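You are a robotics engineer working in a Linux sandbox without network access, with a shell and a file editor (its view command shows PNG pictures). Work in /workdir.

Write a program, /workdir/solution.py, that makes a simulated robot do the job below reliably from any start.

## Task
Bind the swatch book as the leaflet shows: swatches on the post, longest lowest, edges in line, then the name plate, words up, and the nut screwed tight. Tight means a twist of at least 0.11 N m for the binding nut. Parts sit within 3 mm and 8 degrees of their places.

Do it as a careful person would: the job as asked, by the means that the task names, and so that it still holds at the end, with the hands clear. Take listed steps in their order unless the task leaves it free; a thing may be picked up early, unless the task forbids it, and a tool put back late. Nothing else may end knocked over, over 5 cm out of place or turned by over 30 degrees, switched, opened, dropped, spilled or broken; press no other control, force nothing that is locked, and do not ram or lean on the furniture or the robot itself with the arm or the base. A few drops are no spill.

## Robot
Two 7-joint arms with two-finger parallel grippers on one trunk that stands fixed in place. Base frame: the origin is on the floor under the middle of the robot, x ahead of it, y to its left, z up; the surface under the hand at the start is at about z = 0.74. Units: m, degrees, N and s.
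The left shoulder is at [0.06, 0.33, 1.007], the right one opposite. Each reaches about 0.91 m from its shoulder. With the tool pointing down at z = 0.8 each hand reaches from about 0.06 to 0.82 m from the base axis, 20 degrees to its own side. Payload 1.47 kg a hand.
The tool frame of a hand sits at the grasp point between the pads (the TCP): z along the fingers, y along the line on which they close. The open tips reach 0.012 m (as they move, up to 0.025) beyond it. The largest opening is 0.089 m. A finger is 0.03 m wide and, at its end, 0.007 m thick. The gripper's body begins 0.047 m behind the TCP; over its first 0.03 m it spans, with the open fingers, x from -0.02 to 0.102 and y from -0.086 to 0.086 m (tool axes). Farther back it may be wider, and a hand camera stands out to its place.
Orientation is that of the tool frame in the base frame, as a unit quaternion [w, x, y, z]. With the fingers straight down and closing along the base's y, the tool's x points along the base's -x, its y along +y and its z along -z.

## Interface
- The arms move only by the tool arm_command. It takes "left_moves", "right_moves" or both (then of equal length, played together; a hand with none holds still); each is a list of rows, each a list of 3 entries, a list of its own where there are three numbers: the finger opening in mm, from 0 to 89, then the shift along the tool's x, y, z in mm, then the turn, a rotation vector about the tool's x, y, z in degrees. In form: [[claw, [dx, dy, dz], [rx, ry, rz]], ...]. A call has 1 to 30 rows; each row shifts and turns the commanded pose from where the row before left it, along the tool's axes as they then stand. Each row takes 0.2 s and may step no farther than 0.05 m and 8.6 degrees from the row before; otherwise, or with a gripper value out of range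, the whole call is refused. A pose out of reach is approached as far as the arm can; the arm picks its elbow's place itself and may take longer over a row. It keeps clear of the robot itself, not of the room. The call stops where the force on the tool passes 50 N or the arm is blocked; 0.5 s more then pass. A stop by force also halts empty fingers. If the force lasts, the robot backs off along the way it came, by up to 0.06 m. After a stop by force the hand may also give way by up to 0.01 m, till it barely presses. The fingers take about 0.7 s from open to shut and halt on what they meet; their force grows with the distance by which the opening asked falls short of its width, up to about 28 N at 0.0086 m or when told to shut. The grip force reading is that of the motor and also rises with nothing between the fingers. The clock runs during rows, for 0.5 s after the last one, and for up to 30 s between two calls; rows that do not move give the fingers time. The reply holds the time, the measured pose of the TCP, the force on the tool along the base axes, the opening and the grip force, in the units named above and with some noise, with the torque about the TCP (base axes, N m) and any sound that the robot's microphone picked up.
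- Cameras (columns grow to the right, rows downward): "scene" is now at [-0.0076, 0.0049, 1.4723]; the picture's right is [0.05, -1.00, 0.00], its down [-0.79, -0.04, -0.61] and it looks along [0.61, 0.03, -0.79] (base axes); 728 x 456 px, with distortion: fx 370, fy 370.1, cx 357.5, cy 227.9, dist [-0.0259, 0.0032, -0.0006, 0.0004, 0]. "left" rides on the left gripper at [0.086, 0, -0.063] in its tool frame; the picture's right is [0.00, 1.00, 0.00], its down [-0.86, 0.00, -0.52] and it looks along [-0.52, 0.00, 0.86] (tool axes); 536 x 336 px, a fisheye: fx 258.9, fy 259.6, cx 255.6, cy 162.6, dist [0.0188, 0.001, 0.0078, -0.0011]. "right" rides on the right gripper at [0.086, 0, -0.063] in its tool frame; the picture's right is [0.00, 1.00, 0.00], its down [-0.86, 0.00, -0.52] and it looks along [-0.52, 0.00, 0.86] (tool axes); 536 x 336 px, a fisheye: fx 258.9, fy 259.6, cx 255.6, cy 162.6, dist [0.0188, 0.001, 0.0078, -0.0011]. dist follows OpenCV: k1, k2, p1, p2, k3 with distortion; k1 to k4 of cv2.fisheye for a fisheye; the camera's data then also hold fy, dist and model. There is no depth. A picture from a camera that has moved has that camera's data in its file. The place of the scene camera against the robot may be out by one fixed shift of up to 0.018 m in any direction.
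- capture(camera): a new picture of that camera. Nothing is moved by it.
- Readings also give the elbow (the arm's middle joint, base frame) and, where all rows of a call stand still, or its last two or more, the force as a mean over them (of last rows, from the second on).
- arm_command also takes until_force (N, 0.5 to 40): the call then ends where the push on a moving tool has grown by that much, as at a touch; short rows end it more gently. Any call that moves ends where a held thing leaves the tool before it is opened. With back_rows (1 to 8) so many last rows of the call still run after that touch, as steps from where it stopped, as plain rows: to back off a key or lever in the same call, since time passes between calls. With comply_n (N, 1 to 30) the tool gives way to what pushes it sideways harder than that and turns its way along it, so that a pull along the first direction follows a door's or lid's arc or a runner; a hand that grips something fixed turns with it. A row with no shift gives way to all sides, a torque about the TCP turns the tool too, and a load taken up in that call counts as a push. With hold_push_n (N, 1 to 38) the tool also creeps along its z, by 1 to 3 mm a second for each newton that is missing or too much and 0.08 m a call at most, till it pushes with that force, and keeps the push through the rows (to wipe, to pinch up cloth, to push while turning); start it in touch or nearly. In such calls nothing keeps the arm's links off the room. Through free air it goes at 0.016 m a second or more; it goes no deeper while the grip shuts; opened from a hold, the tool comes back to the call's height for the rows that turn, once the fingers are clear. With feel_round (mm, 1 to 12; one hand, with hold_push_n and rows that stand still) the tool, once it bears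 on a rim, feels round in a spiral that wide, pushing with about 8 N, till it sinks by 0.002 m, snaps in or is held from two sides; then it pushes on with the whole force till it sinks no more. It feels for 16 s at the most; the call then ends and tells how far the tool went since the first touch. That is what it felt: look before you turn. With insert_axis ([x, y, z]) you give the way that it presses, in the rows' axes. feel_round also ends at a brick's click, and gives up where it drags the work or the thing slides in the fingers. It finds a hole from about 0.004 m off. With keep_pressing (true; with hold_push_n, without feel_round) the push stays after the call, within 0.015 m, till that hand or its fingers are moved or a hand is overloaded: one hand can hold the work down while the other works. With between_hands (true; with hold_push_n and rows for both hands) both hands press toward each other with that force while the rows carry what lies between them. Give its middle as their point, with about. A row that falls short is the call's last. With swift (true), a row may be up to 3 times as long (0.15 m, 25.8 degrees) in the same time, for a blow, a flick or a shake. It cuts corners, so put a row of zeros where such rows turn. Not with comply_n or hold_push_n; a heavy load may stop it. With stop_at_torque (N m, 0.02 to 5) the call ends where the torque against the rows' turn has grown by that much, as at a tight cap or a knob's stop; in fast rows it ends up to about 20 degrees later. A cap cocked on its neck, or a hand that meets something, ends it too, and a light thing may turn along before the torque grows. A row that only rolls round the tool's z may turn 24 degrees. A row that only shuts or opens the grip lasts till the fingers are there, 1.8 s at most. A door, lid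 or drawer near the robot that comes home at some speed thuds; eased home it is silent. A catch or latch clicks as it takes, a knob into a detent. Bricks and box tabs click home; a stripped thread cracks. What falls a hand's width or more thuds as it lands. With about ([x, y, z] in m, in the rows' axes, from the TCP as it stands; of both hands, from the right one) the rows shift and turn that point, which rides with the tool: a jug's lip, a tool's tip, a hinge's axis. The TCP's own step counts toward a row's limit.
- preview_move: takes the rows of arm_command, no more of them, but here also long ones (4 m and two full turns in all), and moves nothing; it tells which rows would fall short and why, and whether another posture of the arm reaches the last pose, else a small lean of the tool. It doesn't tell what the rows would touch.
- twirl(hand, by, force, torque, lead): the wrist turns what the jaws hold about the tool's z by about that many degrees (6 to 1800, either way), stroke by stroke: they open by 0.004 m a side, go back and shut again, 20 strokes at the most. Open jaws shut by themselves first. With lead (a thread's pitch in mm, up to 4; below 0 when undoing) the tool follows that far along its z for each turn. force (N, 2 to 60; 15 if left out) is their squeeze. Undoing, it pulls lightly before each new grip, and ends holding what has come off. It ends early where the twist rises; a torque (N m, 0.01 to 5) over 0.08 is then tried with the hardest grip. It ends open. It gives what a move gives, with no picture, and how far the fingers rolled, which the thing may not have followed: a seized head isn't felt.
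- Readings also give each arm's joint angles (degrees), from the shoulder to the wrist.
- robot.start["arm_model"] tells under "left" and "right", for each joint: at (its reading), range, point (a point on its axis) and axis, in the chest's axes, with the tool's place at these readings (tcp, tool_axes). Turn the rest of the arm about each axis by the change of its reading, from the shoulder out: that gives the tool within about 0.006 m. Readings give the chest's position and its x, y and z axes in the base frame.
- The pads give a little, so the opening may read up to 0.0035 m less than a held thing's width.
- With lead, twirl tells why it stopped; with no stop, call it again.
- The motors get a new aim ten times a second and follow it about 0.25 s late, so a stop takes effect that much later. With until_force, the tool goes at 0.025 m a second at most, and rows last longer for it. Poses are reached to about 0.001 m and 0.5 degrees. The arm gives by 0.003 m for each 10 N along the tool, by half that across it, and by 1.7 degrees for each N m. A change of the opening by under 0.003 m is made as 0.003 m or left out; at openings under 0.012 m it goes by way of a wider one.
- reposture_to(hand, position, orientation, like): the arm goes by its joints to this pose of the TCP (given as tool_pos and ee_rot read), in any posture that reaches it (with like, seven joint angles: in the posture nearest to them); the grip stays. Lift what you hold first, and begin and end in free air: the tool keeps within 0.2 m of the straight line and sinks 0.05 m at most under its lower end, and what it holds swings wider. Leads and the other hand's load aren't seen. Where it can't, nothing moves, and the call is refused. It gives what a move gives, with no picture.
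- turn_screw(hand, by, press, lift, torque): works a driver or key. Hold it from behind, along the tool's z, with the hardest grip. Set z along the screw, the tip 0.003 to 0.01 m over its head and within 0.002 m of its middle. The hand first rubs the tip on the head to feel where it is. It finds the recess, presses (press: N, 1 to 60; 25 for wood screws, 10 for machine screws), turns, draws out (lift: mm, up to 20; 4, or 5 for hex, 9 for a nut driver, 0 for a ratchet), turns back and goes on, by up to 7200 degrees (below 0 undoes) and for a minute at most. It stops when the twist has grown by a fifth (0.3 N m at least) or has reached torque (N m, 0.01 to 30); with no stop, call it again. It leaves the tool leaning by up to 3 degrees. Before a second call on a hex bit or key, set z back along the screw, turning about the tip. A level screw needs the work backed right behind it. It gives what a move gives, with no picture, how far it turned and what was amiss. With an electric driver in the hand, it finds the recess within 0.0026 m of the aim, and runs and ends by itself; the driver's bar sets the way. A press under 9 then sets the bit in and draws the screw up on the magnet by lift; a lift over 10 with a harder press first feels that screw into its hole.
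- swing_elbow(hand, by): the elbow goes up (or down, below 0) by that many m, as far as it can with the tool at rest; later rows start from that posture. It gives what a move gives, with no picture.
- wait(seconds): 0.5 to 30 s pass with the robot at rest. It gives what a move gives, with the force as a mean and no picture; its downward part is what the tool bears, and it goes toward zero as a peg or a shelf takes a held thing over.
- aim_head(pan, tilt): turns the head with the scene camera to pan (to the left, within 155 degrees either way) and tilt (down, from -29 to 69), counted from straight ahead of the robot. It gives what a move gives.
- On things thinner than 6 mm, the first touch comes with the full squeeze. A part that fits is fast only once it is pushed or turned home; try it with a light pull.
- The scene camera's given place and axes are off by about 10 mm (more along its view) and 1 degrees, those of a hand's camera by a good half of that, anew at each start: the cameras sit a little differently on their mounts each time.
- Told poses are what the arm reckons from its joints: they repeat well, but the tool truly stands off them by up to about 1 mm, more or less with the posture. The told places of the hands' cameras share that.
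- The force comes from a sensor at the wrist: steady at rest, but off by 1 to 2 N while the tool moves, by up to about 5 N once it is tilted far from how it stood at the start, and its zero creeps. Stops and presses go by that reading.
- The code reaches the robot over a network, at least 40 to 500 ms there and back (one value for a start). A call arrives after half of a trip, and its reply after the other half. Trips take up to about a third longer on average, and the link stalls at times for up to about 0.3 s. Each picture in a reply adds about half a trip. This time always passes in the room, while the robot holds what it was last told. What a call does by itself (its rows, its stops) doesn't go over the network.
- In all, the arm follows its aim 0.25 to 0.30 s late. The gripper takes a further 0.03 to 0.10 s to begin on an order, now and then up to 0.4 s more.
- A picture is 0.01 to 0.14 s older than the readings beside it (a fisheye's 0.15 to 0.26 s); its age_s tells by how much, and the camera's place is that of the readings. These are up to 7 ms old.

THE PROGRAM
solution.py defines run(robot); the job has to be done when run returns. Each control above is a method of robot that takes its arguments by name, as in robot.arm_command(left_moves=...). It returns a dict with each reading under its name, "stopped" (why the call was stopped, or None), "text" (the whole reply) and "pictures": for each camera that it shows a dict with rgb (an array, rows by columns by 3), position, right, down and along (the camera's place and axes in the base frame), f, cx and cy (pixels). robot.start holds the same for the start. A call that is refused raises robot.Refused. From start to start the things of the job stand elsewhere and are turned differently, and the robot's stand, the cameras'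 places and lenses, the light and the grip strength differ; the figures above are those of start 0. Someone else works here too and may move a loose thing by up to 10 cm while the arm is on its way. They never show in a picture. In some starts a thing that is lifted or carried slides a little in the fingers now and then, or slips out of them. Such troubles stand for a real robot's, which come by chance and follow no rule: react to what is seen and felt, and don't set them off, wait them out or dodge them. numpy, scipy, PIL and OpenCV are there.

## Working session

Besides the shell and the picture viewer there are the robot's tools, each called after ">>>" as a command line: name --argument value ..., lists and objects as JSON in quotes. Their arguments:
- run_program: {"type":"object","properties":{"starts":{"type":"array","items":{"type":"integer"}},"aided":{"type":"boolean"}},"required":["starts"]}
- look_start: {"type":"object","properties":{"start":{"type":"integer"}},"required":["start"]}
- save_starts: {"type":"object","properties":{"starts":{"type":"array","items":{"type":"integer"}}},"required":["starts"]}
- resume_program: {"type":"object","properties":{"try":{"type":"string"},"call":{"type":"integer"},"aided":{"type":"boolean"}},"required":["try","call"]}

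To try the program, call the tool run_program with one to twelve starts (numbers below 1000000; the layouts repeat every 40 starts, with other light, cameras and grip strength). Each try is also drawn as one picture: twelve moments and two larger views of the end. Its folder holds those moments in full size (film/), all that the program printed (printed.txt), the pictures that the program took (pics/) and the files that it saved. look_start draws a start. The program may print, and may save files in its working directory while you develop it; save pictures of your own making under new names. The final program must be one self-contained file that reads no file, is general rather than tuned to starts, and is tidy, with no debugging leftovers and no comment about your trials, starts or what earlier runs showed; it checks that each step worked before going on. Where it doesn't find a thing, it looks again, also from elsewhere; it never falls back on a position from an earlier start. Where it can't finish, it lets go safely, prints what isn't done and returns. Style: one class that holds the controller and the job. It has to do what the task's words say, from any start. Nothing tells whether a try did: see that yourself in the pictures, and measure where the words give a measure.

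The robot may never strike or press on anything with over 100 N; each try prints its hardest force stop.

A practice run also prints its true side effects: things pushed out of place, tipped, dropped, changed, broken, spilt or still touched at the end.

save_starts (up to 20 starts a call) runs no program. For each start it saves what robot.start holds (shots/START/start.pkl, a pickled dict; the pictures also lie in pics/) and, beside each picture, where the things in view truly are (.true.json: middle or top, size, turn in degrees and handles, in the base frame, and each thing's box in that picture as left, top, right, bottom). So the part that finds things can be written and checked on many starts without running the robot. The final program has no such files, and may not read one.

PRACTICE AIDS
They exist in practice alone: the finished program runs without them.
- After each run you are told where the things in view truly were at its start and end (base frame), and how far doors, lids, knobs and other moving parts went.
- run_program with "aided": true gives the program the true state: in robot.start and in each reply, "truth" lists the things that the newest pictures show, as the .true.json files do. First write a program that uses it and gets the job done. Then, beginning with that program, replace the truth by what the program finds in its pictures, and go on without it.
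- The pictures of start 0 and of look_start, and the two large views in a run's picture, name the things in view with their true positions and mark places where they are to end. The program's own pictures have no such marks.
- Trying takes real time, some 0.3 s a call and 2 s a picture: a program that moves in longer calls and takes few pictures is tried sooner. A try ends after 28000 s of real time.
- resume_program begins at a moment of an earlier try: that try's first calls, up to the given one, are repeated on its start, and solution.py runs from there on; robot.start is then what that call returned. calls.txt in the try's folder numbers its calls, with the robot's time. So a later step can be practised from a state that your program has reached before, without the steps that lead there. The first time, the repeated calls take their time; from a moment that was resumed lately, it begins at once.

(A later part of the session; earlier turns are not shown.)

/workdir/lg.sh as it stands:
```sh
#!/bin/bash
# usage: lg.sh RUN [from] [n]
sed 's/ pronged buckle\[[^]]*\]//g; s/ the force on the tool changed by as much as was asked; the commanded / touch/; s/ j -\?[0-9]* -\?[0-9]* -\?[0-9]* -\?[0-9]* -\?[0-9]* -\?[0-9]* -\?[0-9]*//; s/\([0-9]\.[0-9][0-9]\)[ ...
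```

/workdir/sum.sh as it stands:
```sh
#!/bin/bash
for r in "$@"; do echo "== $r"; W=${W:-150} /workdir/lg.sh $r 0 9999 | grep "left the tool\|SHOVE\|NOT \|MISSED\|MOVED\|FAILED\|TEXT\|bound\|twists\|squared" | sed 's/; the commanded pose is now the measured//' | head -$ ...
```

>>> run_program --starts '[80,82,83,85,88,98,105,108,109,110,111,112]' --aided true

```text
start 80: the program ran to its end; ended at 808 s after 409 calls; force stops 0; side effects: none; picture: runs/037_start80/film.png
truly, at the start (base frame, m): back board middle [0.586, 0.029, 0.762], turned 91.0 degrees; leather swatch middle [0.592, -0.173, 0.758], turned -94.0 degrees; leather swatch middle [0.521, 0.235, 0.758], turned -90.0 degrees; leather swatch middle [0.436, -0.161, 0.758], turned -94.0 degrees; leather swatch middle [0.677, 0.235, 0.758], turned -90.0 degrees; leather swatch middle [0.443, 0.234, 0.758], turned -90.0 degrees; leather swatch middle [0.67, -0.179, 0.758], turned -94.0 degrees; leather swatch middle [0.599, 0.235, 0.758], turned -90.0 degrees; leather swatch middle [0.514, -0.167, 0.758], turned -94.0 degrees; name plate middle [0.483, 0.108, 0.758], turned -96.0 degrees; binding nut middle [0.457, -0.002, 0.746], turned 173.0 degrees; swatch rest middle [0.56, 0.235, 0.748], turned -90.0 degrees; plate block middle [0.483, 0.108, 0.748], turned -96.0 degrees; swatch rest middle [0.553, -0.17, 0.748], turned -94.0 degrees
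truly, at the end (base frame, m): back board middle [0.585, 0.029, 0.762], turned 93.0 degrees; leather swatch middle [0.586, 0.019, 0.746], turned 93.0 degrees; leather swatch middle [0.586, 0.013, 0.749], turned 93.0 degrees; leather swatch middle [0.586, 0.006, 0.752], turned 93.0 degrees; leather swatch middle [0.587, 0.0, 0.755], turned 93.0 degrees; leather swatch middle [0.587, -0.006, 0.758], turned 93.0 degrees; leather swatch middle [0.587, -0.013, 0.761], turned 93.0 degrees; leather swatch middle [0.587, -0.019, 0.764], turned 92.0 degrees; leather swatch middle [0.588, -0.026, 0.767], turned 92.0 degrees; name plate middle [0.588, -0.033, 0.771], turned 92.0 degrees; binding nut middle [0.588, -0.041, 0.779], turned 97.0 degrees; brown mailer left front ear middle [0.506, -0.471, 0.741], turned to -0.0 degrees (shut 90.0, open 0.0); brown mailer front wall middle [0.505, -0.58, 0.741], turned to 0.0 degrees (shut 90.0, open 0.0); brown mailer left outer wall middle [0.59, -0.46, 0.741], turned to -0.0 degrees (shut 90.0, open 0.0); brown mailer left wall top middle [0.59, -0.425, 0.741], turned to 0.0 degrees (shut 90.0, open 0.0); brown mailer left inner wall middle [0.59, -0.391, 0.741], turned to 0.0 degrees (shut 90.0, open 0.0)
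truly, parts that move: brown mailer left front ear turns from 90 (shut) to 0 (open) degrees: -0 at the start, -0 to -0 on the way, -0 at the end; brown mailer front wall turns from 90 (shut) to 0 (open) degrees: 0 at the start, 0 to 0 on the way, 0 at the end; brown mailer left outer wall turns from 90 (shut) to 0 (open) degrees: -0 at the start, -0 to -0 on the way, -0 at the end; brown mailer left wall top turns from 90 (shut) to 0 (open) degrees: 0 at the start, 0 to 0 on the way, 0 at the end; brown mailer left inner wall turns from 90 (shut) to 0 (open) degrees: 0 at the start, 0 to 0 on the way, 0 at the end
The book is bound; the nut bore a twist of 0.20 N m.

start 82: the program ran to its end; ended at 806 s after 426 calls; force stops 0; side effects: none; picture: runs/037_start82/film.png
truly, at the start (base frame, m): back board middle [0.631, 0.096, 0.762], turned -84.0 degrees; leather swatch middle [0.637, -0.152, 0.758], turned -112.0 degrees; leather swatch middle [0.587, 0.293, 0.758], turned -93.0 degrees; leather swatch middle [0.492, -0.094, 0.758], turned -112.0 degrees; leather swatch middle [0.743, 0.286, 0.758], turned -93.0 degrees; leather swatch middle [0.509, 0.297, 0.758], turned -93.0 degrees; leather swatch middle [0.709, -0.181, 0.758], turned -112.0 degrees; leather swatch middle [0.665, 0.29, 0.758], turned -93.0 degrees; leather swatch middle [0.565, -0.123, 0.758], turned -112.0 degrees; name plate middle [0.464, 0.106, 0.758], turned -70.0 degrees; binding nut middle [0.726, 0.073, 0.746], turned 143.0 degrees; swatch rest middle [0.601, -0.137, 0.748], turned -112.0 degrees; swatch rest middle [0.626, 0.291, 0.748], turned -93.0 degrees; plate block middle [0.464, 0.106, 0.748], turned -70.0 degrees; brown mailer left inner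 wall middle [0.59, -0.341, 0.741], turned to 0.0 degrees (shut 90.0, open 0.0); brown mailer left wall top middle [0.59, -0.375, 0.741], turned to 0.0 degrees (shut 90.0, open 0.0)
truly, at the end (base frame, m): back board middle [0.594, 0.055, 0.762], turned -61.0 degrees; leather swatch middle [0.589, 0.063, 0.746], turned -62.0 degrees; leather swatch middle [0.587, 0.068, 0.749], turned -62.0 degrees; leather swatch middle [0.584, 0.074, 0.752], turned -62.0 degrees; leather swatch middle [0.58, 0.08, 0.755], turned -62.0 degrees; leather swatch middle [0.577, 0.085, 0.758], turned -62.0 degrees; leather swatch middle [0.574, 0.091, 0.761], turned -62.0 degrees; leather swatch middle [0.571, 0.097, 0.764], turned -62.0 degrees; leather swatch middle [0.568, 0.103, 0.767], turned -62.0 degrees; name plate middle [0.565, 0.109, 0.771], turned -62.0 degrees; binding nut middle [0.56, 0.116, 0.779], turned 137.0 degrees; brown mailer left front ear middle [0.506, -0.421, 0.741], turned to -0.0 degrees (shut 90.0, open 0.0); brown mailer front wall middle [0.505, -0.53, 0.741], turned to 0.0 degrees (shut 90.0, open 0.0); brown mailer left outer wall middle [0.59, -0.41, 0.741], turned to -0.0 degrees (shut 90.0, open 0.0); brown mailer middle [0.59, -0.53, 0.741], turned -90.0 degrees; brown mailer left wall top middle [0.59, -0.375, 0.741], turned to 0.0 degrees (shut 90.0, open 0.0)
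truly, parts that move: brown mailer left inner wall turns from 90 (shut) to 0 (open) degrees: 0 at the start, 0 to 0 on the way, 0 at the end; brown mailer left wall top turns from 90 (shut) to 0 (open) degrees: 0 at the start, 0 to 0 on the way, 0 at the end; brown mailer left front ear turns from 90 (shut) to 0 (open) degrees: -0 at the start, -0 to -0 on the way, -0 at the end; brown mailer left outer wall turns from 90 (shut) to 0 (open) degrees: -0 at the start, -0 to -0 on the way, -0 at the end; brown mailer front wall turns from 90 (shut) to 0 (open) degrees: 0 at the start, 0 to 0 on the way, 0 at the end; brown mailer left back ear turns from 90 (shut) to 0 (open) degrees: 0 at the start, 0 to 0 on the way, 0 at the end; brown mailer left lid wing turns from 90 (shut) to 0 (open) degrees: 0 at the start, 0 to 0 on the way, 0 at the end
The book is bound; the nut bore a twist of 0.21 N m.

start 83: the program ran to its end; ended at 716 s after 406 calls; force stops 0; side effects: none; picture: runs/037_start83/film.png
truly, at the start (base frame, m): back board middle [0.703, 0.104, 0.762], turned 169.0 degrees; leather swatch middle [0.695, -0.112, 0.758], turned -109.0 degrees; leather swatch middle [0.573, 0.295, 0.758], turned -92.0 degrees; leather swatch middle [0.547, -0.062, 0.758], turned -109.0 degrees; leather swatch middle [0.729, 0.29, 0.758], turned -92.0 degrees; leather swatch middle [0.495, 0.298, 0.758], turned -92.0 degrees; leather swatch middle [0.769, -0.137, 0.758], turned -109.0 degrees; leather swatch middle [0.651, 0.293, 0.758], turned -92.0 degrees; leather swatch middle [0.621, -0.087, 0.758], turned -109.0 degrees; name plate middle [0.565, 0.155, 0.758], turned -94.0 degrees; binding nut middle [0.476, 0.145, 0.746],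 turned 111.0 degrees; swatch rest middle [0.658, -0.1, 0.748], turned -109.0 degrees; plate block middle [0.565, 0.155, 0.748], turned -94.0 degrees; swatch rest middle [0.612, 0.294, 0.748], turned -92.0 degrees; brown mailer left inner wall middle [0.64, -0.341, 0.741], turned to 0.0 degrees (shut 90.0, open 0.0); brown mailer left wall top middle [0.64, -0.375, 0.741], turned to 0.0 degrees (shut 90.0, open 0.0)
truly, at the end (base frame, m): back board middle [0.558, 0.071, 0.762], turned 169.0 degrees; leather swatch middle [0.566, 0.069, 0.746], turned 169.0 degrees; leather swatch middle [0.572, 0.068, 0.749], turned 169.0 degrees; leather swatch middle [0.579, 0.067, 0.752], turned 169.0 degrees; leather swatch middle [0.585, 0.066, 0.755], turned 169.0 degrees; leather swatch middle [0.592, 0.064, 0.758], turned 169.0 degrees; leather swatch middle [0.598, 0.063, 0.761], turned 169.0 degrees; leather swatch middle [0.604, 0.062, 0.764], turned 169.0 degrees; leather swatch middle [0.611, 0.061, 0.767], turned 169.0 degrees; name plate middle [0.618, 0.059, 0.771], turned 169.0 degrees; binding nut middle [0.626, 0.057, 0.779], turned -3.0 degrees; brown mailer left front ear middle [0.556, -0.421, 0.741], turned to -0.0 degrees (shut 90.0, open 0.0); brown mailer front wall middle [0.555, -0.53, 0.741], turned to 0.0 degrees (shut 90.0, open 0.0); brown mailer left outer wall middle [0.64, -0.41, 0.741], turned to -0.0 degrees (shut 90.0, open 0.0); brown mailer middle [0.64, -0.53, 0.741], turned -90.0 degrees; brown mailer left wall top middle [0.64, -0.375, 0.741], turned to 0.0 degrees (shut 90.0, open 0.0)
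truly, parts that move: brown mailer left inner wall turns from 90 (shut) to 0 (open) degrees: 0 at the start, 0 to 0 on the way, 0 at the end; brown mailer left wall top turns from 90 (shut) to 0 (open) degrees: 0 at the start, 0 to 0 on the way, 0 at the end; brown mailer left front ear turns from 90 (shut) to 0 (open) degrees: -0 at the start, -0 to -0 on the way, -0 at the end; brown mailer front wall turns from 90 (shut) to 0 (open) degrees: 0 at the start, 0 to 0 on the way, 0 at the end; brown mailer left outer wall turns from 90 (shut) to 0 (open) degrees: -0 at the start, -0 to -0 on the way, -0 at the end; brown mailer right front ear turns from 90 (shut) to 0 (open) degrees: -0 at the start, -0 to -0 on the way, -0 at the end; brown mailer left back ear turns from 90 (shut) to 0 (open) degrees: 0 at the start, 0 to 0 on the way, 0 at the end
The book is bound; the nut bore a twist of 0.30 N m.

start 85: the program ran to its end; ended at 712 s after 419 calls; force stops 0; side effects: none; picture: runs/037_start85/film.png
truly, at the start (base frame, m): back board middle [0.694, 0.049, 0.762], turned -132.0 degrees; leather swatch middle [0.711, -0.212, 0.758], turned -93.0 degrees; leather swatch middle [0.621, 0.256, 0.758], turned -91.0 degrees; leather swatch middle [0.555, -0.205, 0.758], turned -93.0 degrees; leather swatch middle [0.777, 0.254, 0.758], turned -91.0 degrees; leather swatch middle [0.543, 0.258, 0.758], turned -91.0 degrees; leather swatch middle [0.789, -0.216, 0.758], turned -93.0 degrees; leather swatch middle [0.699, 0.255, 0.758], turned -91.0 degrees; leather swatch middle [0.633, -0.209, 0.758], turned -93.0 degrees; name plate middle [0.516, 0.064, 0.758], turned -108.0 degrees; binding nut middle [0.551, -0.068, 0.746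], turned 117.0 degrees; plate block middle [0.516, 0.064, 0.748], turned -108.0 degrees; swatch rest middle [0.66, 0.256, 0.748], turned -91.0 degrees; swatch rest middle [0.672, -0.21, 0.748], turned -93.0 degrees; brown mailer left inner wall middle [0.64, -0.391, 0.741], turned to 0.0 degrees (shut 90.0, open 0.0)
truly, at the end (base frame, m): back board middle [0.627, -0.015, 0.762], turned -82.0 degrees; leather swatch middle [0.626, -0.006, 0.746], turned -82.0 degrees; leather swatch middle [0.625, 0.0, 0.749], turned -82.0 degrees; leather swatch middle [0.624, 0.006, 0.752], turned -82.0 degrees; leather swatch middle [0.623, 0.013, 0.755], turned -82.0 degrees; leather swatch middle [0.622, 0.019, 0.758], turned -82.0 degrees; leather swatch middle [0.621, 0.026, 0.761], turned -83.0 degrees; leather swatch middle [0.621, 0.032, 0.764], turned -83.0 degrees; leather swatch middle [0.62, 0.038, 0.767], turned -83.0 degrees; name plate middle [0.619, 0.046, 0.771], turned -83.0 degrees; binding nut middle [0.617, 0.054, 0.779], turned 0.0 degrees; brown mailer left front ear middle [0.556, -0.471, 0.741], turned to -0.0 degrees (shut 90.0, open 0.0); brown mailer front wall middle [0.555, -0.58, 0.741], turned to 0.0 degrees (shut 90.0, open 0.0); brown mailer left outer wall middle [0.64, -0.46, 0.741], turned to -0.0 degrees (shut 90.0, open 0.0); brown mailer left wall top middle [0.64, -0.425, 0.741], turned to 0.0 degrees (shut 90.0, open 0.0); brown mailer left inner wall middle [0.64, -0.391, 0.741], turned to 0.0 degrees (shut 90.0, open 0.0)
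truly, parts that move: brown mailer left inner wall turns from 90 (shut) to 0 (open) degrees: 0 at the start, 0 to 0 on the way, 0 at the end; brown mailer left front ear turns from 90 (shut) to 0 (open) degrees: -0 at the start, -0 to -0 on the way, -0 at the end; brown mailer front wall turns from 90 (shut) to 0 (open) degrees: 0 at the start, 0 to 0 on the way, 0 at the end; brown mailer left outer wall turns from 90 (shut) to 0 (open) degrees: -0 at the start, -0 to -0 on the way, -0 at the end; brown mailer left wall top turns from 90 (shut) to 0 (open) degrees: 0 at the start, 0 to 0 on the way, 0 at the end; brown mailer left back ear turns from 90 (shut) to 0 (open) degrees: 0 at the start, 0 to 0 on the way, 0 at the end; brown mailer left lid wing turns from 90 (shut) to 0 (open) degrees: 0 at the start, 0 to 0 on the way, 0 at the end
The book is bound; the nut bore a twist of 0.22 N m.

start 88: the program ran to its end; ended at 940 s after 448 calls; force stops 0; side effects: none; picture: runs/037_start88/film.png
truly, at the start (base frame, m): back board middle [0.702, 0.006, 0.762], turned -84.0 degrees; leather swatch middle [0.67, -0.206, 0.758], turned -86.0 degrees; leather swatch middle [0.626, 0.261, 0.758], turned -88.0 degrees; leather swatch middle [0.514, -0.217, 0.758], turned -86.0 degrees; leather swatch middle [0.782, 0.268, 0.758], turned -88.0 degrees; leather swatch middle [0.548, 0.258, 0.758], turned -88.0 degrees; leather swatch middle [0.748, -0.201, 0.758], turned -86.0 degrees; leather swatch middle [0.704, 0.264, 0.758], turned -88.0 degrees; leather swatch middle [0.592, -0.212, 0.758], turned -86.0 degrees; name plate middle [0.549, 0.057, 0.758], turned -124.0 degrees; binding nut middle [0.47, 0.203, 0.746], turned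 104.0 degrees; plate block middle [0.549, 0.057, 0.748], turned -124.0 degrees; swatch rest middle [0.631, -0.209, 0.748], turned -86.0 degrees; swatch rest middle [0.665, 0.263, 0.748], turned -88.0 degrees; brown mailer left inner wall middle [0.64, -0.391, 0.741], turned to 0.0 degrees (shut 90.0, open 0.0)
truly, at the end (base frame, m): back board middle [0.578, -0.045, 0.762], turned -4.0 degrees; leather swatch middle [0.569, -0.045, 0.746], turned -4.0 degrees; leather swatch middle [0.563, -0.044, 0.749], turned -4.0 degrees; leather swatch middle [0.556, -0.044, 0.752], turned -3.0 degrees; leather swatch middle [0.549, -0.044, 0.755], turned -4.0 degrees; leather swatch middle [0.543, -0.043, 0.758], turned -4.0 degrees; leather swatch middle [0.537, -0.043, 0.761], turned -4.0 degrees; leather swatch middle [0.53, -0.042, 0.764], turned -4.0 degrees; leather swatch middle [0.524, -0.042, 0.767], turned -4.0 degrees; name plate middle [0.516, -0.042, 0.771], turned -4.0 degrees; binding nut middle [0.508, -0.041, 0.779], turned 17.0 degrees; brown mailer left front ear middle [0.556, -0.471, 0.741], turned to -0.0 degrees (shut 90.0, open 0.0); brown mailer front wall middle [0.555, -0.58, 0.741], turned to 0.0 degrees (shut 90.0, open 0.0); brown mailer left outer wall middle [0.64, -0.46, 0.741], turned to -0.0 degrees (shut 90.0, open 0.0); brown mailer left wall top middle [0.64, -0.425, 0.741], turned to 0.0 degrees (shut 90.0, open 0.0); brown mailer left inner wall middle [0.64, -0.391, 0.741], turned to 0.0 degrees (shut 90.0, open 0.0)
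truly, parts that move: brown mailer left inner wall turns from 90 (shut) to 0 (open) degrees: 0 at the start, 0 to 0 on the way, 0 at the end; brown mailer left front ear turns from 90 (shut) to 0 (open) degrees: -0 at the start, -0 to -0 on the way, -0 at the end; brown mailer front wall turns from 90 (shut) to 0 (open) degrees: 0 at the start, 0 to 0 on the way, 0 at the end; brown mailer left outer wall turns from 90 (shut) to 0 (open) degrees: -0 at the start, -0 to -0 on the way, -0 at the end; brown mailer left wall top turns from 90 (shut) to 0 (open) degrees: 0 at the start, 0 to 0 on the way, 0 at the end; brown mailer left back ear turns from 90 (shut) to 0 (open) degrees: 0 at the start, 0 to 0 on the way, 0 at the end
The book is bound; the nut bore a twist of 0.22 N m.

start 98: the program ran to its end; ended at 936 s after 453 calls; force stops 0; side effects: none; picture: runs/037_start98/film.png
truly, at the start (base frame, m): back board middle [0.686, 0.088, 0.762], turned -98.0 degrees; leather swatch middle [0.642, -0.135, 0.758], turned -101.0 degrees; leather swatch middle [0.569, 0.317, 0.758], turned -94.0 degrees; leather swatch middle [0.488, -0.107, 0.758], turned -101.0 degrees; leather swatch middle [0.725, 0.307, 0.758], turned -94.0 degrees; leather swatch middle [0.491, 0.322, 0.758], turned -94.0 degrees; leather swatch middle [0.718, -0.15, 0.758], turned -101.0 degrees; leather swatch middle [0.647, 0.312, 0.758], turned -94.0 degrees; leather swatch middle [0.565, -0.121, 0.758], turned -101.0 degrees; name plate middle [0.512, 0.088, 0.758], turned -77.0 degrees; binding nut middle [0.6, 0.196, 0.746], turned 5.0 degrees; swatch rest middle [0.603, -0.128, 0.748], turned -101.0 degrees; plate block middle [0.512, 0.088,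 0.748], turned -77.0 degrees; brown mailer left inner wall middle [0.59, -0.341, 0.741], turned to 0.0 degrees (shut 90.0, open 0.0); swatch rest middle [0.608, 0.315, 0.748], turned -94.0 degrees; brown mailer left wall top middle [0.59, -0.375, 0.741], turned to 0.0 degrees (shut 90.0, open 0.0)
truly, at the end (base frame, m): back board middle [0.633, 0.023, 0.762], turned 2.0 degrees; leather swatch middle [0.624, 0.023, 0.746], turned 2.0 degrees; leather swatch middle [0.617, 0.023, 0.749], turned 2.0 degrees; leather swatch middle [0.61, 0.023, 0.752], turned 2.0 degrees; leather swatch middle [0.604, 0.023, 0.755], turned 2.0 degrees; leather swatch middle [0.598, 0.022, 0.758], turned 2.0 degrees; leather swatch middle [0.592, 0.022, 0.761], turned 2.0 degrees; leather swatch middle [0.584, 0.022, 0.764], turned 2.0 degrees; leather swatch middle [0.578, 0.022, 0.767], turned 2.0 degrees; name plate middle [0.571, 0.021, 0.771], turned 2.0 degrees; binding nut middle [0.563, 0.021, 0.779], turned -117.0 degrees; brown mailer left front ear middle [0.506, -0.421, 0.741], turned to -0.0 degrees (shut 90.0, open 0.0); brown mailer front wall middle [0.505, -0.53, 0.741], turned to 0.0 degrees (shut 90.0, open 0.0); brown mailer left outer wall middle [0.59, -0.41, 0.741], turned to -0.0 degrees (shut 90.0, open 0.0); brown mailer middle [0.59, -0.53, 0.741], turned -90.0 degrees; brown mailer left wall top middle [0.59, -0.375, 0.741], turned to 0.0 degrees (shut 90.0, open 0.0)
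truly, parts that move: brown mailer left inner wall turns from 90 (shut) to 0 (open) degrees: 0 at the start, 0 to 0 on the way, 0 at the end; brown mailer left wall top turns from 90 (shut) to 0 (open) degrees: 0 at the start, 0 to 0 on the way, 0 at the end; brown mailer left front ear turns from 90 (shut) to 0 (open) degrees: -0 at the start, -0 to -0 on the way, -0 at the end; brown mailer front wall turns from 90 (shut) to 0 (open) degrees: 0 at the start, 0 to 0 on the way, 0 at the end; brown mailer left outer wall turns from 90 (shut) to 0 (open) degrees: -0 at the start, -0 to -0 on the way, -0 at the end; brown mailer left back ear turns from 90 (shut) to 0 (open) degrees: 0 at the start, 0 to 0 on the way, 0 at the end
The book is bound; the nut bore a twist of 0.23 N m.

start 105: the program ran to its end; ended at 806 s after 413 calls; force stops 0; side effects: none; picture: runs/037_start105/film.png
truly, at the start (base frame, m): back board middle [0.654, -0.104, 0.762], turned -94.0 degrees; leather swatch middle [0.695, -0.345, 0.758], turned -82.0 degrees; leather swatch middle [0.564, 0.091, 0.758], turned -85.0 degrees; leather swatch middle [0.54, -0.368, 0.758], turned -82.0 degrees; leather swatch middle [0.72, 0.104, 0.758], turned -85.0 degrees; leather swatch middle [0.486, 0.085, 0.758], turned -85.0 degrees; leather swatch middle [0.772, -0.334, 0.758], turned -82.0 degrees; leather swatch middle [0.642, 0.098, 0.758], turned -85.0 degrees; leather swatch middle [0.617, -0.357, 0.758], turned -82.0 degrees; name plate middle [0.542, -0.124, 0.758], turned -80.0 degrees; binding nut middle [0.718, -0.104, 0.746], turned 91.0 degrees; swatch rest middle [0.656, -0.351, 0.748], turned -82.0 degrees; brown mailer left inner wall middle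 [0.64, -0.541, 0.741], turned to 0.0 degrees (shut 90.0, open 0.0); plate block middle [0.542, -0.124, 0.748], turned -80.0 degrees; brown mailer left wall top middle [0.64, -0.575, 0.741], turned to 0.0 degrees (shut 90.0, open 0.0); swatch rest middle [0.603, 0.095, 0.748], turned -85.0 degrees
truly, at the end (base frame, m): back board middle [0.563, -0.051, 0.762], turned -175.0 degrees; leather swatch middle [0.572, -0.051, 0.746], turned -175.0 degrees; leather swatch middle [0.578, -0.05, 0.749], turned -175.0 degrees; leather swatch middle [0.584, -0.05, 0.752], turned -175.0 degrees; leather swatch middle [0.591, -0.049, 0.755], turned -175.0 degrees; leather swatch middle [0.598, -0.048, 0.758], turned -175.0 degrees; leather swatch middle [0.604, -0.048, 0.761], turned -175.0 degrees; leather swatch middle [0.611, -0.047, 0.764], turned -175.0 degrees; leather swatch middle [0.617, -0.047, 0.767], turned -175.0 degrees; name plate middle [0.624, -0.046, 0.771], turned -176.0 degrees; binding nut middle [0.633, -0.045, 0.779], turned 139.0 degrees; pronged buckle middle [0.66, 0.47, 0.762], turned -2.0 degrees; brown mailer left front ear middle [0.556, -0.621, 0.741], turned to -0.0 degrees (shut 90.0, open 0.0); pronged buckle middle [0.66, 0.53, 0.762], turned 2.0 degrees; brown mailer left inner wall middle [0.64, -0.541, 0.741], turned to 0.0 degrees (shut 90.0, open 0.0); brown mailer left wall top middle [0.64, -0.575, 0.741], turned to 0.0 degrees (shut 90.0, open 0.0)
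truly, parts that move: brown mailer left inner wall turns from 90 (shut) to 0 (open) degrees: 0 at the start, 0 to 0 on the way, 0 at the end; brown mailer left wall top turns from 90 (shut) to 0 (open) degrees: 0 at the start, 0 to 0 on the way, 0 at the end; brown mailer left front ear turns from 90 (shut) to 0 (open) degrees: -0 at the start, -0 to -0 on the way, -0 at the end; brown mailer left outer wall turns from 90 (shut) to 0 (open) degrees: -0 at the start, -0 to -0 on the way, -0 at the end
The book is bound; the nut bore a twist of 0.20 N m.

start 108: the program ran to its end; ended at 809 s after 430 calls; force stops 0; side effects: none; picture: runs/037_start108/film.png
truly, at the start (base frame, m): back board middle [0.603, -0.022, 0.762], turned 14.0 degrees; leather swatch middle [0.567, -0.274, 0.758], turned -112.0 degrees; leather swatch middle [0.537, 0.202, 0.758], turned -90.0 degrees; leather swatch middle [0.423, -0.215, 0.758], turned -112.0 degrees; leather swatch middle [0.693, 0.201, 0.758], turned -90.0 degrees; leather swatch middle [0.459, 0.203, 0.758], turned -90.0 degrees; leather swatch middle [0.639, -0.303, 0.758], turned -112.0 degrees; leather swatch middle [0.615, 0.202, 0.758], turned -90.0 degrees; leather swatch middle [0.495, -0.244, 0.758], turned -112.0 degrees; name plate middle [0.463, 0.019, 0.758], turned -75.0 degrees; binding nut middle [0.381, 0.092, 0.746], turned -96.0 degrees; swatch rest middle [0.531, -0.259, 0.748], turned -112.0 degrees; plate block middle [0.463, 0.019, 0.748], turned -75.0 degrees; swatch rest middle [0.576, 0.202, 0.748], turned -90.0 degrees; brown mailer left inner wall middle [0.54, -0.441, 0.741], turned to 0.0 degrees (shut 90.0, open 0.0); brown mailer left wall top middle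 [0.54, -0.475, 0.741], turned to 0.0 degrees (shut 90.0, open 0.0)
truly, at the end (base frame, m): back board middle [0.606, -0.023, 0.762], turned 14.0 degrees; leather swatch middle [0.598, -0.025, 0.746], turned 14.0 degrees; leather swatch middle [0.592, -0.027, 0.749], turned 14.0 degrees; leather swatch middle [0.585, -0.028, 0.752], turned 14.0 degrees; leather swatch middle [0.579, -0.03, 0.755], turned 14.0 degrees; leather swatch middle [0.573, -0.031, 0.758], turned 14.0 degrees; leather swatch middle [0.566, -0.033, 0.761], turned 14.0 degrees; leather swatch middle [0.56, -0.035, 0.764], turned 14.0 degrees; leather swatch middle [0.554, -0.036, 0.767], turned 14.0 degrees; name plate middle [0.547, -0.038, 0.771], turned 14.0 degrees; binding nut middle [0.539, -0.04, 0.779], turned 172.0 degrees; brown mailer left front ear middle [0.456, -0.521, 0.741], turned to -0.0 degrees (shut 90.0, open 0.0); brown mailer left wall top middle [0.54, -0.475, 0.741], turned to 0.0 degrees (shut 90.0, open 0.0); brown mailer left inner wall middle [0.54, -0.441, 0.741], turned to 0.0 degrees (shut 90.0, open 0.0); brown mailer left outer wall middle [0.54, -0.51, 0.741], turned to -0.0 degrees (shut 90.0, open 0.0); pronged buckle middle [0.56, 0.57, 0.762], turned -2.0 degrees
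truly, parts that move: brown mailer left inner wall turns from 90 (shut) to 0 (open) degrees: 0 at the start, 0 to 0 on the way, 0 at the end; brown mailer left wall top turns from 90 (shut) to 0 (open) degrees: 0 at the start, 0 to 0 on the way, 0 at the end; brown mailer left front ear turns from 90 (shut) to 0 (open) degrees: -0 at the start, -0 to -0 on the way, -0 at the end; brown mailer left outer wall turns from 90 (shut) to 0 (open) degrees: -0 at the start, -0 to -0 on the way, -0 at the end; brown mailer front wall turns from 90 (shut) to 0 (open) degrees: 0 at the start, 0 to 0 on the way, 0 at the end; brown mailer left back ear turns from 90 (shut) to 0 (open) degrees: 0 at the start, 0 to 0 on the way, 0 at the end
The book is bound; the nut bore a twist of 0.21 N m.

start 109: the program ran to its end; ended at 810 s after 400 calls; force stops 0; side effects: none; picture: runs/037_start109/film.png
truly, at the start (base frame, m): back board middle [0.541, -0.107, 0.762], turned 107.0 degrees; leather swatch middle [0.504, -0.339, 0.758], turned -104.0 degrees; leather swatch middle [0.49, 0.123, 0.758], turned -93.0 degrees; leather swatch middle [0.353, -0.302, 0.758], turned -104.0 degrees; leather swatch middle [0.645, 0.115, 0.758], turned -93.0 degrees; leather swatch middle [0.412, 0.127, 0.758], turned -93.0 degrees; leather swatch middle [0.58, -0.357, 0.758], turned -104.0 degrees; leather swatch middle [0.568, 0.119, 0.758], turned -93.0 degrees; leather swatch middle [0.428, -0.32, 0.758], turned -104.0 degrees; name plate middle [0.428, -0.032, 0.758], turned -106.0 degrees; binding nut middle [0.417, -0.138, 0.746], turned 138.0 degrees; swatch rest middle [0.466, -0.329, 0.748], turned -104.0 degrees; swatch rest middle [0.529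, 0.121, 0.748], turned -93.0 degrees; plate block middle [0.428, -0.032, 0.748], turned -106.0 degrees; brown mailer left inner wall middle [0.49, -0.541, 0.741], turned to 0.0 degrees (shut 90.0, open 0.0); brown mailer left wall top middle [0.49, -0.575, 0.741], turned to 0.0 degrees (shut 90.0, open 0.0)
truly, at the end (base frame, m): back board middle [0.525, -0.081, 0.762], turned 97.0 degrees; leather swatch middle [0.526, -0.09, 0.746], turned 97.0 degrees; leather swatch middle [0.527, -0.096, 0.749], turned 96.0 degrees; leather swatch middle [0.528, -0.103, 0.752], turned 96.0 degrees; leather swatch middle [0.529, -0.11, 0.755], turned 96.0 degrees; leather swatch middle [0.529, -0.116, 0.758], turned 97.0 degrees; leather swatch middle [0.53, -0.122, 0.761], turned 96.0 degrees; leather swatch middle [0.531, -0.129, 0.764], turned 96.0 degrees; leather swatch middle [0.531, -0.135, 0.767], turned 96.0 degrees; name plate middle [0.532, -0.142, 0.771], turned 96.0 degrees; binding nut middle [0.534, -0.151, 0.779], turned 111.0 degrees; pronged buckle middle [0.51, 0.47, 0.762], turned -2.0 degrees; pronged buckle middle [0.51, 0.53, 0.762], turned 2.0 degrees; brown mailer left inner wall middle [0.49, -0.541, 0.741], turned to 0.0 degrees (shut 90.0, open 0.0); buckle rest middle [0.555, 0.53, 0.749], turned -90.0 degrees; pronged buckle middle [0.6, 0.47, 0.762], turned 3.0 degrees
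truly, parts that move: brown mailer left inner wall turns from 90 (shut) to 0 (open) degrees: 0 at the start, 0 to 0 on the way, 0 at the end; brown mailer left wall top turns from 90 (shut) to 0 (open) degrees: 0 at the start, 0 to 0 on the way, 0 at the end; brown mailer left outer wall turns from 90 (shut) to 0 (open) degrees: -0 at the start, -0 to -0 on the way, -0 at the end
The book is bound; the nut bore a twist of 0.21 N m.

start 110: the program ran to its end; ended at 1117 s after 473 calls; force stops 0; side effects: none; picture: runs/037_start110/film.png
truly, at the start (base frame, m): back board middle [0.759, -0.055, 0.762], turned 65.0 degrees; leather swatch middle [0.669, -0.286, 0.758], turned -82.0 degrees; leather swatch middle [0.575, 0.15, 0.758], turned -90.0 degrees; leather swatch middle [0.515, -0.308, 0.758], turned -82.0 degrees; leather swatch middle [0.731, 0.151, 0.758], turned -90.0 degrees; leather swatch middle [0.497, 0.149, 0.758], turned -90.0 degrees; leather swatch middle [0.747, -0.276, 0.758], turned -82.0 degrees; leather swatch middle [0.653, 0.15, 0.758], turned -90.0 degrees; leather swatch middle [0.592, -0.297, 0.758], turned -82.0 degrees; name plate middle [0.646, -0.078, 0.758], turned -77.0 degrees; binding nut middle [0.584, 0.012, 0.746], turned -158.0 degrees; swatch rest middle [0.631, -0.292, 0.748], turned -82.0 degrees; swatch rest middle [0.614, 0.15, 0.748], turned -90.0 degrees; brown mailer left inner wall middle [0.64, -0.491, 0.741], turned to 0.0 degrees (shut 90.0, open 0.0); brown mailer left wall top middle [0.64, -0.525, 0.741], turned to 0.0 degrees (shut 90.0, open 0.0); brown mailer left front ear middle [0.556, -0.571, 0.741], turned to -0.0 degrees (shut 90.0, open 0.0)
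truly, at the end (base frame, m): back board middle [0.527, -0.041, 0.762], turned 92.0 degrees; leather swatch middle [0.527, -0.05, 0.746], turned 93.0 degrees; leather swatch middle [0.527, -0.056, 0.749], turned 93.0 degrees; leather swatch middle [0.527, -0.063, 0.752], turned 93.0 degrees; leather swatch middle [0.528, -0.069, 0.755], turned 93.0 degrees; leather swatch middle [0.528, -0.075, 0.758], turned 93.0 degrees; leather swatch middle [0.528, -0.082, 0.761], turned 93.0 degrees; leather swatch middle [0.528, -0.088, 0.764], turned 92.0 degrees; leather swatch middle [0.529, -0.095, 0.767], turned 93.0 degrees; name plate middle [0.529, -0.102, 0.771], turned 92.0 degrees; binding nut middle [0.529, -0.11, 0.779], turned -146.0 degrees; brown mailer left front ear middle [0.556, -0.571, 0.741], turned to -0.0 degrees (shut 90.0, open 0.0); brown mailer left inner wall middle [0.64, -0.491, 0.741], turned to 0.0 degrees (shut 90.0, open 0.0); pronged buckle middle [0.66, 0.52, 0.762], turned -2.0 degrees; brown mailer left wall top middle [0.64, -0.525, 0.741], turned to 0.0 degrees (shut 90.0, open 0.0); brown mailer left outer wall middle [0.64, -0.56, 0.741], turned to -0.0 degrees (shut 90.0, open 0.0)
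truly, parts that move: brown mailer left inner wall turns from 90 (shut) to 0 (open) degrees: 0 at the start, 0 to 0 on the way, 0 at the end; brown mailer left wall top turns from 90 (shut) to 0 (open) degrees: 0 at the start, 0 to 0 on the way, 0 at the end; brown mailer left front ear turns from 90 (shut) to 0 (open) degrees: -0 at the start, -0 to -0 on the way, -0 at the end; brown mailer left outer wall turns from 90 (shut) to 0 (open) degrees: -0 at the start, -0 to -0 on the way, -0 at the end
The book is bound; the nut bore a twist of 0.20 N m.

start 111: the program ran to its end; ended at 870 s after 464 calls; force stops 0; side effects: none; picture: runs/037_start111/film.png
truly, at the start (base frame, m): back board middle [0.668, 0.054, 0.762], turned -42.0 degrees; leather swatch middle [0.638, -0.201, 0.758], turned -94.0 degrees; leather swatch middle [0.584, 0.259, 0.758], turned -97.0 degrees; leather swatch middle [0.482, -0.189, 0.758], turned -94.0 degrees; leather swatch middle [0.739, 0.24, 0.758], turned -97.0 degrees; leather swatch middle [0.506, 0.269, 0.758], turned -97.0 degrees; leather swatch middle [0.716, -0.207, 0.758], turned -94.0 degrees; leather swatch middle [0.661, 0.25, 0.758], turned -97.0 degrees; leather swatch middle [0.56, -0.195, 0.758], turned -94.0 degrees; name plate middle [0.536, -0.035, 0.758], turned -94.0 degrees; binding nut middle [0.444, 0.067, 0.746], turned 137.0 degrees; swatch rest middle [0.599, -0.198, 0.748], turned -94.0 degrees; plate block middle [0.536, -0.035, 0.748], turned -94.0 degrees; swatch rest middle [0.622, 0.255, 0.748], turned -97.0 degrees; brown mailer left inner wall middle [0.59, -0.391, 0.741], turned to 0.0 degrees (shut 90.0, open 0.0); brown mailer left wall top middle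 [0.59, -0.425, 0.741], turned to 0.0 degrees (shut 90.0, open 0.0)
truly, at the end (base frame, m): back board middle [0.615, 0.01, 0.762], turned -62.0 degrees; leather swatch middle [0.61, 0.018, 0.746], turned -62.0 degrees; leather swatch middle [0.607, 0.023, 0.749], turned -62.0 degrees; leather swatch middle [0.604, 0.029, 0.752], turned -62.0 degrees; leather swatch middle [0.601, 0.035, 0.755], turned -62.0 degrees; leather swatch middle [0.598, 0.041, 0.758], turned -62.0 degrees; leather swatch middle [0.595, 0.046, 0.761], turned -62.0 degrees; leather swatch middle [0.592, 0.052, 0.764], turned -63.0 degrees; leather swatch middle [0.589, 0.058, 0.767], turned -63.0 degrees; name plate middle [0.586, 0.064, 0.771], turned -63.0 degrees; binding nut middle [0.582, 0.072, 0.779], turned 122.0 degrees; brown mailer left front ear middle [0.506, -0.471, 0.741], turned to -0.0 degrees (shut 90.0, open 0.0); brown mailer front wall middle [0.505, -0.58, 0.741], turned to 0.0 degrees (shut 90.0, open 0.0); brown mailer left outer wall middle [0.59, -0.46, 0.741], turned to -0.0 degrees (shut 90.0, open 0.0); brown mailer left wall top middle [0.59, -0.425, 0.741], turned to 0.0 degrees (shut 90.0, open 0.0); brown mailer left inner wall middle [0.59, -0.391, 0.741], turned to 0.0 degrees (shut 90.0, open 0.0)
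truly, parts that move: brown mailer left inner wall turns from 90 (shut) to 0 (open) degrees: 0 at the start, 0 to 0 on the way, 0 at the end; brown mailer left wall top turns from 90 (shut) to 0 (open) degrees: 0 at the start, 0 to 0 on the way, 0 at the end; brown mailer left front ear turns from 90 (shut) to 0 (open) degrees: -0 at the start, -0 to -0 on the way, -0 at the end; brown mailer front wall turns from 90 (shut) to 0 (open) degrees: 0 at the start, 0 to 0 on the way, 0 at the end; brown mailer left outer wall turns from 90 (shut) to 0 (open) degrees: -0 at the start, -0 to -0 on the way, -0 at the end
The book is bound; the nut bore a twist of 0.20 N m.

start 112: the program ran to its end; ended at 962 s after 455 calls; force stops 0; side effects: none; picture: runs/037_start112/film.png
truly, at the start (base frame, m): back board middle [0.682, -0.008, 0.762], turned 100.0 degrees; leather swatch middle [0.666, -0.218, 0.758], turned -84.0 degrees; leather swatch middle [0.573, 0.218, 0.758], turned -87.0 degrees; leather swatch middle [0.511, -0.235, 0.758], turned -84.0 degrees; leather swatch middle [0.729, 0.225, 0.758], turned -87.0 degrees; leather swatch middle [0.495, 0.214, 0.758], turned -87.0 degrees; leather swatch middle [0.743, -0.21, 0.758], turned -84.0 degrees; leather swatch middle [0.651, 0.222, 0.758], turned -87.0 degrees; leather swatch middle [0.588, -0.226, 0.758], turned -84.0 degrees; name plate middle [0.517, 0.06, 0.758], turned -100.0 degrees; binding nut middle [0.779, -0.057, 0.746], turned 4.0 degrees; plate block middle [0.517, 0.06, 0.748], turned -100.0 degrees; swatch rest middle [0.612, 0.22, 0.748], turned -87.0 degrees; swatch rest middle [0.627, -0.222, 0.748], turned -84.0 degrees; brown mailer left inner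 wall middle [0.64, -0.441, 0.741], turned to 0.0 degrees (shut 90.0, open 0.0)
truly, at the end (base frame, m): back board middle [0.616, 0.031, 0.762], turned 89.0 degrees; leather swatch middle [0.616, 0.022, 0.746], turned 89.0 degrees; leather swatch middle [0.616, 0.015, 0.749], turned 89.0 degrees; leather swatch middle [0.616, 0.008, 0.752], turned 89.0 degrees; leather swatch middle [0.616, 0.002, 0.755], turned 89.0 degrees; leather swatch middle [0.616, -0.005, 0.758], turned 89.0 degrees; leather swatch middle [0.616, -0.01, 0.761], turned 89.0 degrees; leather swatch middle [0.615, -0.017, 0.764], turned 89.0 degrees; leather swatch middle [0.615, -0.024, 0.767], turned 89.0 degrees; name plate middle [0.615, -0.031, 0.771], turned 89.0 degrees; binding nut middle [0.615, -0.039, 0.779], turned -33.0 degrees; brown mailer left front ear middle [0.556, -0.521, 0.741], turned to -0.0 degrees (shut 90.0, open 0.0); brown mailer left wall top middle [0.64, -0.475, 0.741], turned to 0.0 degrees (shut 90.0, open 0.0); brown mailer left inner wall middle [0.64, -0.441, 0.741], turned to 0.0 degrees (shut 90.0, open 0.0); brown mailer left outer wall middle [0.64, -0.51, 0.741], turned to -0.0 degrees (shut 90.0, open 0.0); brown mailer front wall middle [0.555, -0.63, 0.741], turned to 0.0 degrees (shut 90.0, open 0.0)
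truly, parts that move: brown mailer left inner wall turns from 90 (shut) to 0 (open) degrees: 0 at the start, 0 to 0 on the way, 0 at the end; brown mailer left front ear turns from 90 (shut) to 0 (open) degrees: -0 at the start, -0 to -0 on the way, -0 at the end; brown mailer left wall top turns from 90 (shut) to 0 (open) degrees: 0 at the start, 0 to 0 on the way, 0 at the end; brown mailer left outer wall turns from 90 (shut) to 0 (open) degrees: -0 at the start, -0 to -0 on the way, -0 at the end; brown mailer front wall turns from 90 (shut) to 0 (open) degrees: 0 at the start, 0 to 0 on the way, 0 at the end; brown mailer left back ear turns from 90 (shut) to 0 (open) degrees: 0 at the start, 0 to 0 on the way, 0 at the end
The book is bound; the nut bore a twist of 0.22 N m.
```

```bash
cd /workdir; ls runs | tail -14; W=140 N=14 ./sum.sh $(cd runs; ls -d 037_*) | grep -v squared
```

```text
035_start60
036_start60
037_start105
037_start108
037_start109
037_start110
037_start111
037_start112
037_start80
037_start82
037_start83
037_start85
037_start88
037_start98
== 037_start105
786 twists [0.   0.   0.2  0.14 0.04 0.16 0.25]
797 bound 0.2 0.0009 []
== 037_start108
786 twists [0.   0.   0.06 0.13 0.1  0.1  0.15 0.21 0.25]
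795 bound 0.21 0.0011 []
== 037_start109
236 NOT ON POST brown swatch
790 twists [0.   0.   0.06 0.14 0.15 0.21 0.23]
800 bound 0.21 0.0004 []
== 037_start110
167 PICK MISSED back board 0.0524
341 NOT ON POST brown swatch
1095 twists [0.   0.   0.12 0.16 0.17 0.12 0.02 0.2  0.24]
1108 bound 0.2 0.0002 []
== 037_start111
235 stop left <genexpr>  the held thing left the tool  F [-0.1, 0.4, 0.0] p [0.6068, 0.123, 0.8222]
236 THREAD FAILED brown swatch 0.0441
239 NOT ON POST brown swatch
267 PICK MISSED brown swatch 0.0621
850 twists [0.   0.   0.03 0.1  0.12 0.14 0.2  0.2 ]
860 bound 0.2 0.0006 []
== 037_start112
623 PICK MISSED binding nut 0.0185
943 twists [ 0.    0.    0.14  0.16  0.17  0.08 -0.01  0.14  0.22  0.23]
953 bound 0.22 0.0003 []
== 037_start80
788 twists [0.   0.   0.08 0.   0.1  0.14 0.17 0.26 0.2 ]
798 bound 0.2 -0.0007 []
== 037_start82
786 twists [0.   0.   0.11 0.15 0.17 0.19 0.14 0.1  0.01 0.08 0.21 0.12 0.07 0.04 0.03 0.21]
797 bound 0.21 0.0001 []
== 037_start83
499 PICK MISSED binding nut 0.0183
699 twists [0.   0.   0.1  0.12 0.18 0.19 0.26 0.3 ]
708 bound 0.3 0.0003 []
== 037_start85
577 twists [ 0.    0.    0.    0.    0.01  0.01  0.01  0.02  0.01  0.02  0.    0.    0.02  0.01  0.   -0.01  0.02  0.02]
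696 twists [ 0.    0.   -0.01  0.1   0.12  0.16  0.19  0.22  0.09  0.13  0.04 -0.01  0.23]
704 bound 0.22 -0.0 []
== 037_start88
913 twists [0.   0.   0.13 0.14 0.22 0.27]
925 bound 0.22 -0.0005 []
== 037_start98
912 twists [0.   0.   0.08 0.07 0.17 0.15 0.23 0.26]
922 bound 0.23 0.0007 []
```

```bash
cd /workdir; cat lg.sh; for r in 037_start109 037_start110; do echo == $r; grep -n -B6 -A14 "NOT ON POST" runs/$r/dev.txt | cut -c1-200; done
```

```text
#!/bin/bash
# usage: lg.sh RUN [from] [n]
sed 's/ pronged buckle\[[^]]*\]//g; s/ the force on the tool changed by as much as was asked; the commanded / touch/; s/ j -\?[0-9]* -\?[0-9]* -\?[0-9]* -\?[0-9]* -\?[0-9]* -\?[0-9]* -\?[0-9]*//; s/\([0-9]\.[0-9][0-9]\)[0-9][0-9][0-9]\+/\1/g' /workdir/runs/$1/dev.txt | awk -v f=${2:-0} '$1>=f' | head -${3:-60} | cut -c1-${W:-190}
== 037_start109
66-229 through 4.4844 [ 0.06 -0.19 -1.58] [-0.1, -0.1, 0.0]
67-231 down 0.0494 [-0.2, 0.0, -0.1]
68-231 threaded brown swatch 0.0496
69-236 look 19 left add/inspect/look_at j 17 37 34 78 -21 72 -30 s141[530, -91, 749, 97, 0]
70-236 seen back board [0.83 0.53 0.15] 0.0598 [1.   1.   1.   0.94 0.  ] True
71-236 layer brown swatch [0.28 0.51]
72:236 NOT ON POST brown swatch
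73-244 look 20 right add/locate/look_at j 20 8 5 105 -1 67 115 pronged buckle[510, 470, 762, -2, 0] pronged buckle[510, 530, 762, 2, 0] pronged buckle[600, 470, 762, 3, 0] pronged buckle[600, 530, 762
74-248 look 21 right locate/confirm/look_at j 21 13 5 109 -1 58 118 pronged buckle[510, 470, 762, -2, 0] pronged buckle[510, 530, 762, 2, 0] pronged buckle[600, 470, 762, 3, 0]
75-254 look 22 right locate/confirm/look_at j 6 15 24 108 -7 59 -58 pronged buckle[510, 470, 762, -2, 0] pronged buckle[510, 530, 762, 2, 0] pronged buckle[600, 470, 762, 3, 0]
76-254 confirm brown swatch [529.49 -90.89 751.16] -83.3072 0.4039 [1.   0.89 1.   0.69] [0.89 0.98 1.   0.32] [np.True_, np.True_] True
77-254 grasp red swatch right at [-25.   0.] 0 bites [6. 6.] slant 0 tilt 0 True
78-259 look 23 right run/add/pick j -2 -18 13 162 7 36 -72 pronged buckle[510, 470, 762, -2, 0] pronged buckle[510, 530, 762, 2, 0] pronged buckle[600, 470, 762, 3, 0]
79-259 seen red swatch [ 0.05 -0.15 -0.37] -0.0755 [1.   1.   1.   0.98 0.9 ] True
80-266 at pick [-0.45  0.05 -0.27] [-25.   0.] 0 bites [6. 6.]
81-267 gripped red swatch 0.0496 13.3 [25.83  0.03 16.7 ] [-0.7, -0.4, 0.1] height 0.06
82-276 look 24 right run/add/thread j 14 24 16 112 -9 45 118 s128[528, -47, 808, 96, 0] pronged buckle[510, 470, 762, -2, 0] pronged buckle[510, 530, 762, 2, 0]
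83-276 held [-1.54 -0.37  0.39] [0.93 1.   0.   1.   1.  ]
84-276 post [-0.9 -0.3] 34.22462 0.8303 [115.69  88.49  40.42]
85-282 hover [-0.16 -0.22  5.61]
86-284 through 4.6236 [-0.25 -0.47 -1.72] [-0.7, -0.3, -0.3]
== 037_start110
80-328 stop left lower  the force on the tool changed by as much as was asked; the commanded  F [-0.2, 0.0, 0.0] p [0.5285, -0.0874, 0.792]
81-336 down -0.6303 [-0.4, 0.1, 0.0]
82-336 threaded brown swatch 0.0497
83-341 look 23 left add/inspect/look_at j 2 37 51 86 -29 71 -29 s141[526, -56, 749, 94, 0]
84-341 seen back board [-0.1  -0.2   0.09] -0.1155 [0.95 0.97 1.   0.89 0.  ] True
85-341 layer brown swatch [0.28 0.58]
86:341 NOT ON POST brown swatch
87-346 reposture left [0.45 0.46 0.94] [-52.5, -10.8, 32.5, 131.4, 7.0, 58.2, -109.6]
88-353 look 24 right add/locate/look_at j 17 11 12 102 -3 68 120 pronged buckle[660, 520, 762, -2, 0] pronged buckle[660, 580, 762, 2, 0]
89-357 look 25 right locate/confirm/look_at j 18 15 12 106 -4 59 122 pronged buckle[660, 520, 762, -2, 0] pronged buckle[660, 580, 762, 2, 0]
90-364 look 26 right locate/confirm/look_at j 1 18 32 105 -11 60 -52 pronged buckle[660, 520, 762, -2, 0] pronged buckle[660, 580, 762, 2, 0]
91-364 confirm brown swatch [524.29 -56.28 764.88] -85.8475 3.5788 [0.99 0.54 0.94 0.06] [0.22 0.86 0.59 0.92] [np.True_, np.True_] True
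92-372 look 27 right add/locate/look_at j 9 3 16 112 -1 66 116 pronged buckle[660, 520, 762, -2, 0] pronged buckle[660, 580, 762, 2, 0]
93-377 look 28 right locate/confirm/look_at j 13 15 18 107 -5 59 123 pronged buckle[660, 520, 762, -2, 0] pronged buckle[660, 580, 762, 2, 0]
94-384 look 29 right locate/confirm/look_at j -8 19 42 106 -14 60 -50 pronged buckle[660, 520, 762, -2, 0] pronged buckle[660, 580, 762, 2, 0]
95-384 confirm brown swatch [524.49 -55.38 759.67] -85.2711 6.1913 [1.   0.61 0.94 0.44] [0.88 0.99 0.94 0.35] [np.True_, np.True_] True
96-384 grasp brown swatch right at [-25.   0.] 0 bites [5.91 5.91] slant 0 tilt 6 True
97-394 look 30 right run/add/pick j 12 22 14 115 1 44 110 pronged buckle[660, 520, 762, -2, 0] pronged buckle[660, 580, 762, 2, 0]
98-394 seen brown swatch [-0.66 -0.99 -0.08] -0.7859 [1.   0.65 0.06 0.59 0.5 ] True
99-402 at pick [-0.09 -0.05 -0.97] [-30.   0.] 0 bites [6. 6.]
100-404 gripped brown swatch 0.0497 15.9 [29.84 -0.13 15.81] [0.0, 0.3, 0.1] height 0.0612
```

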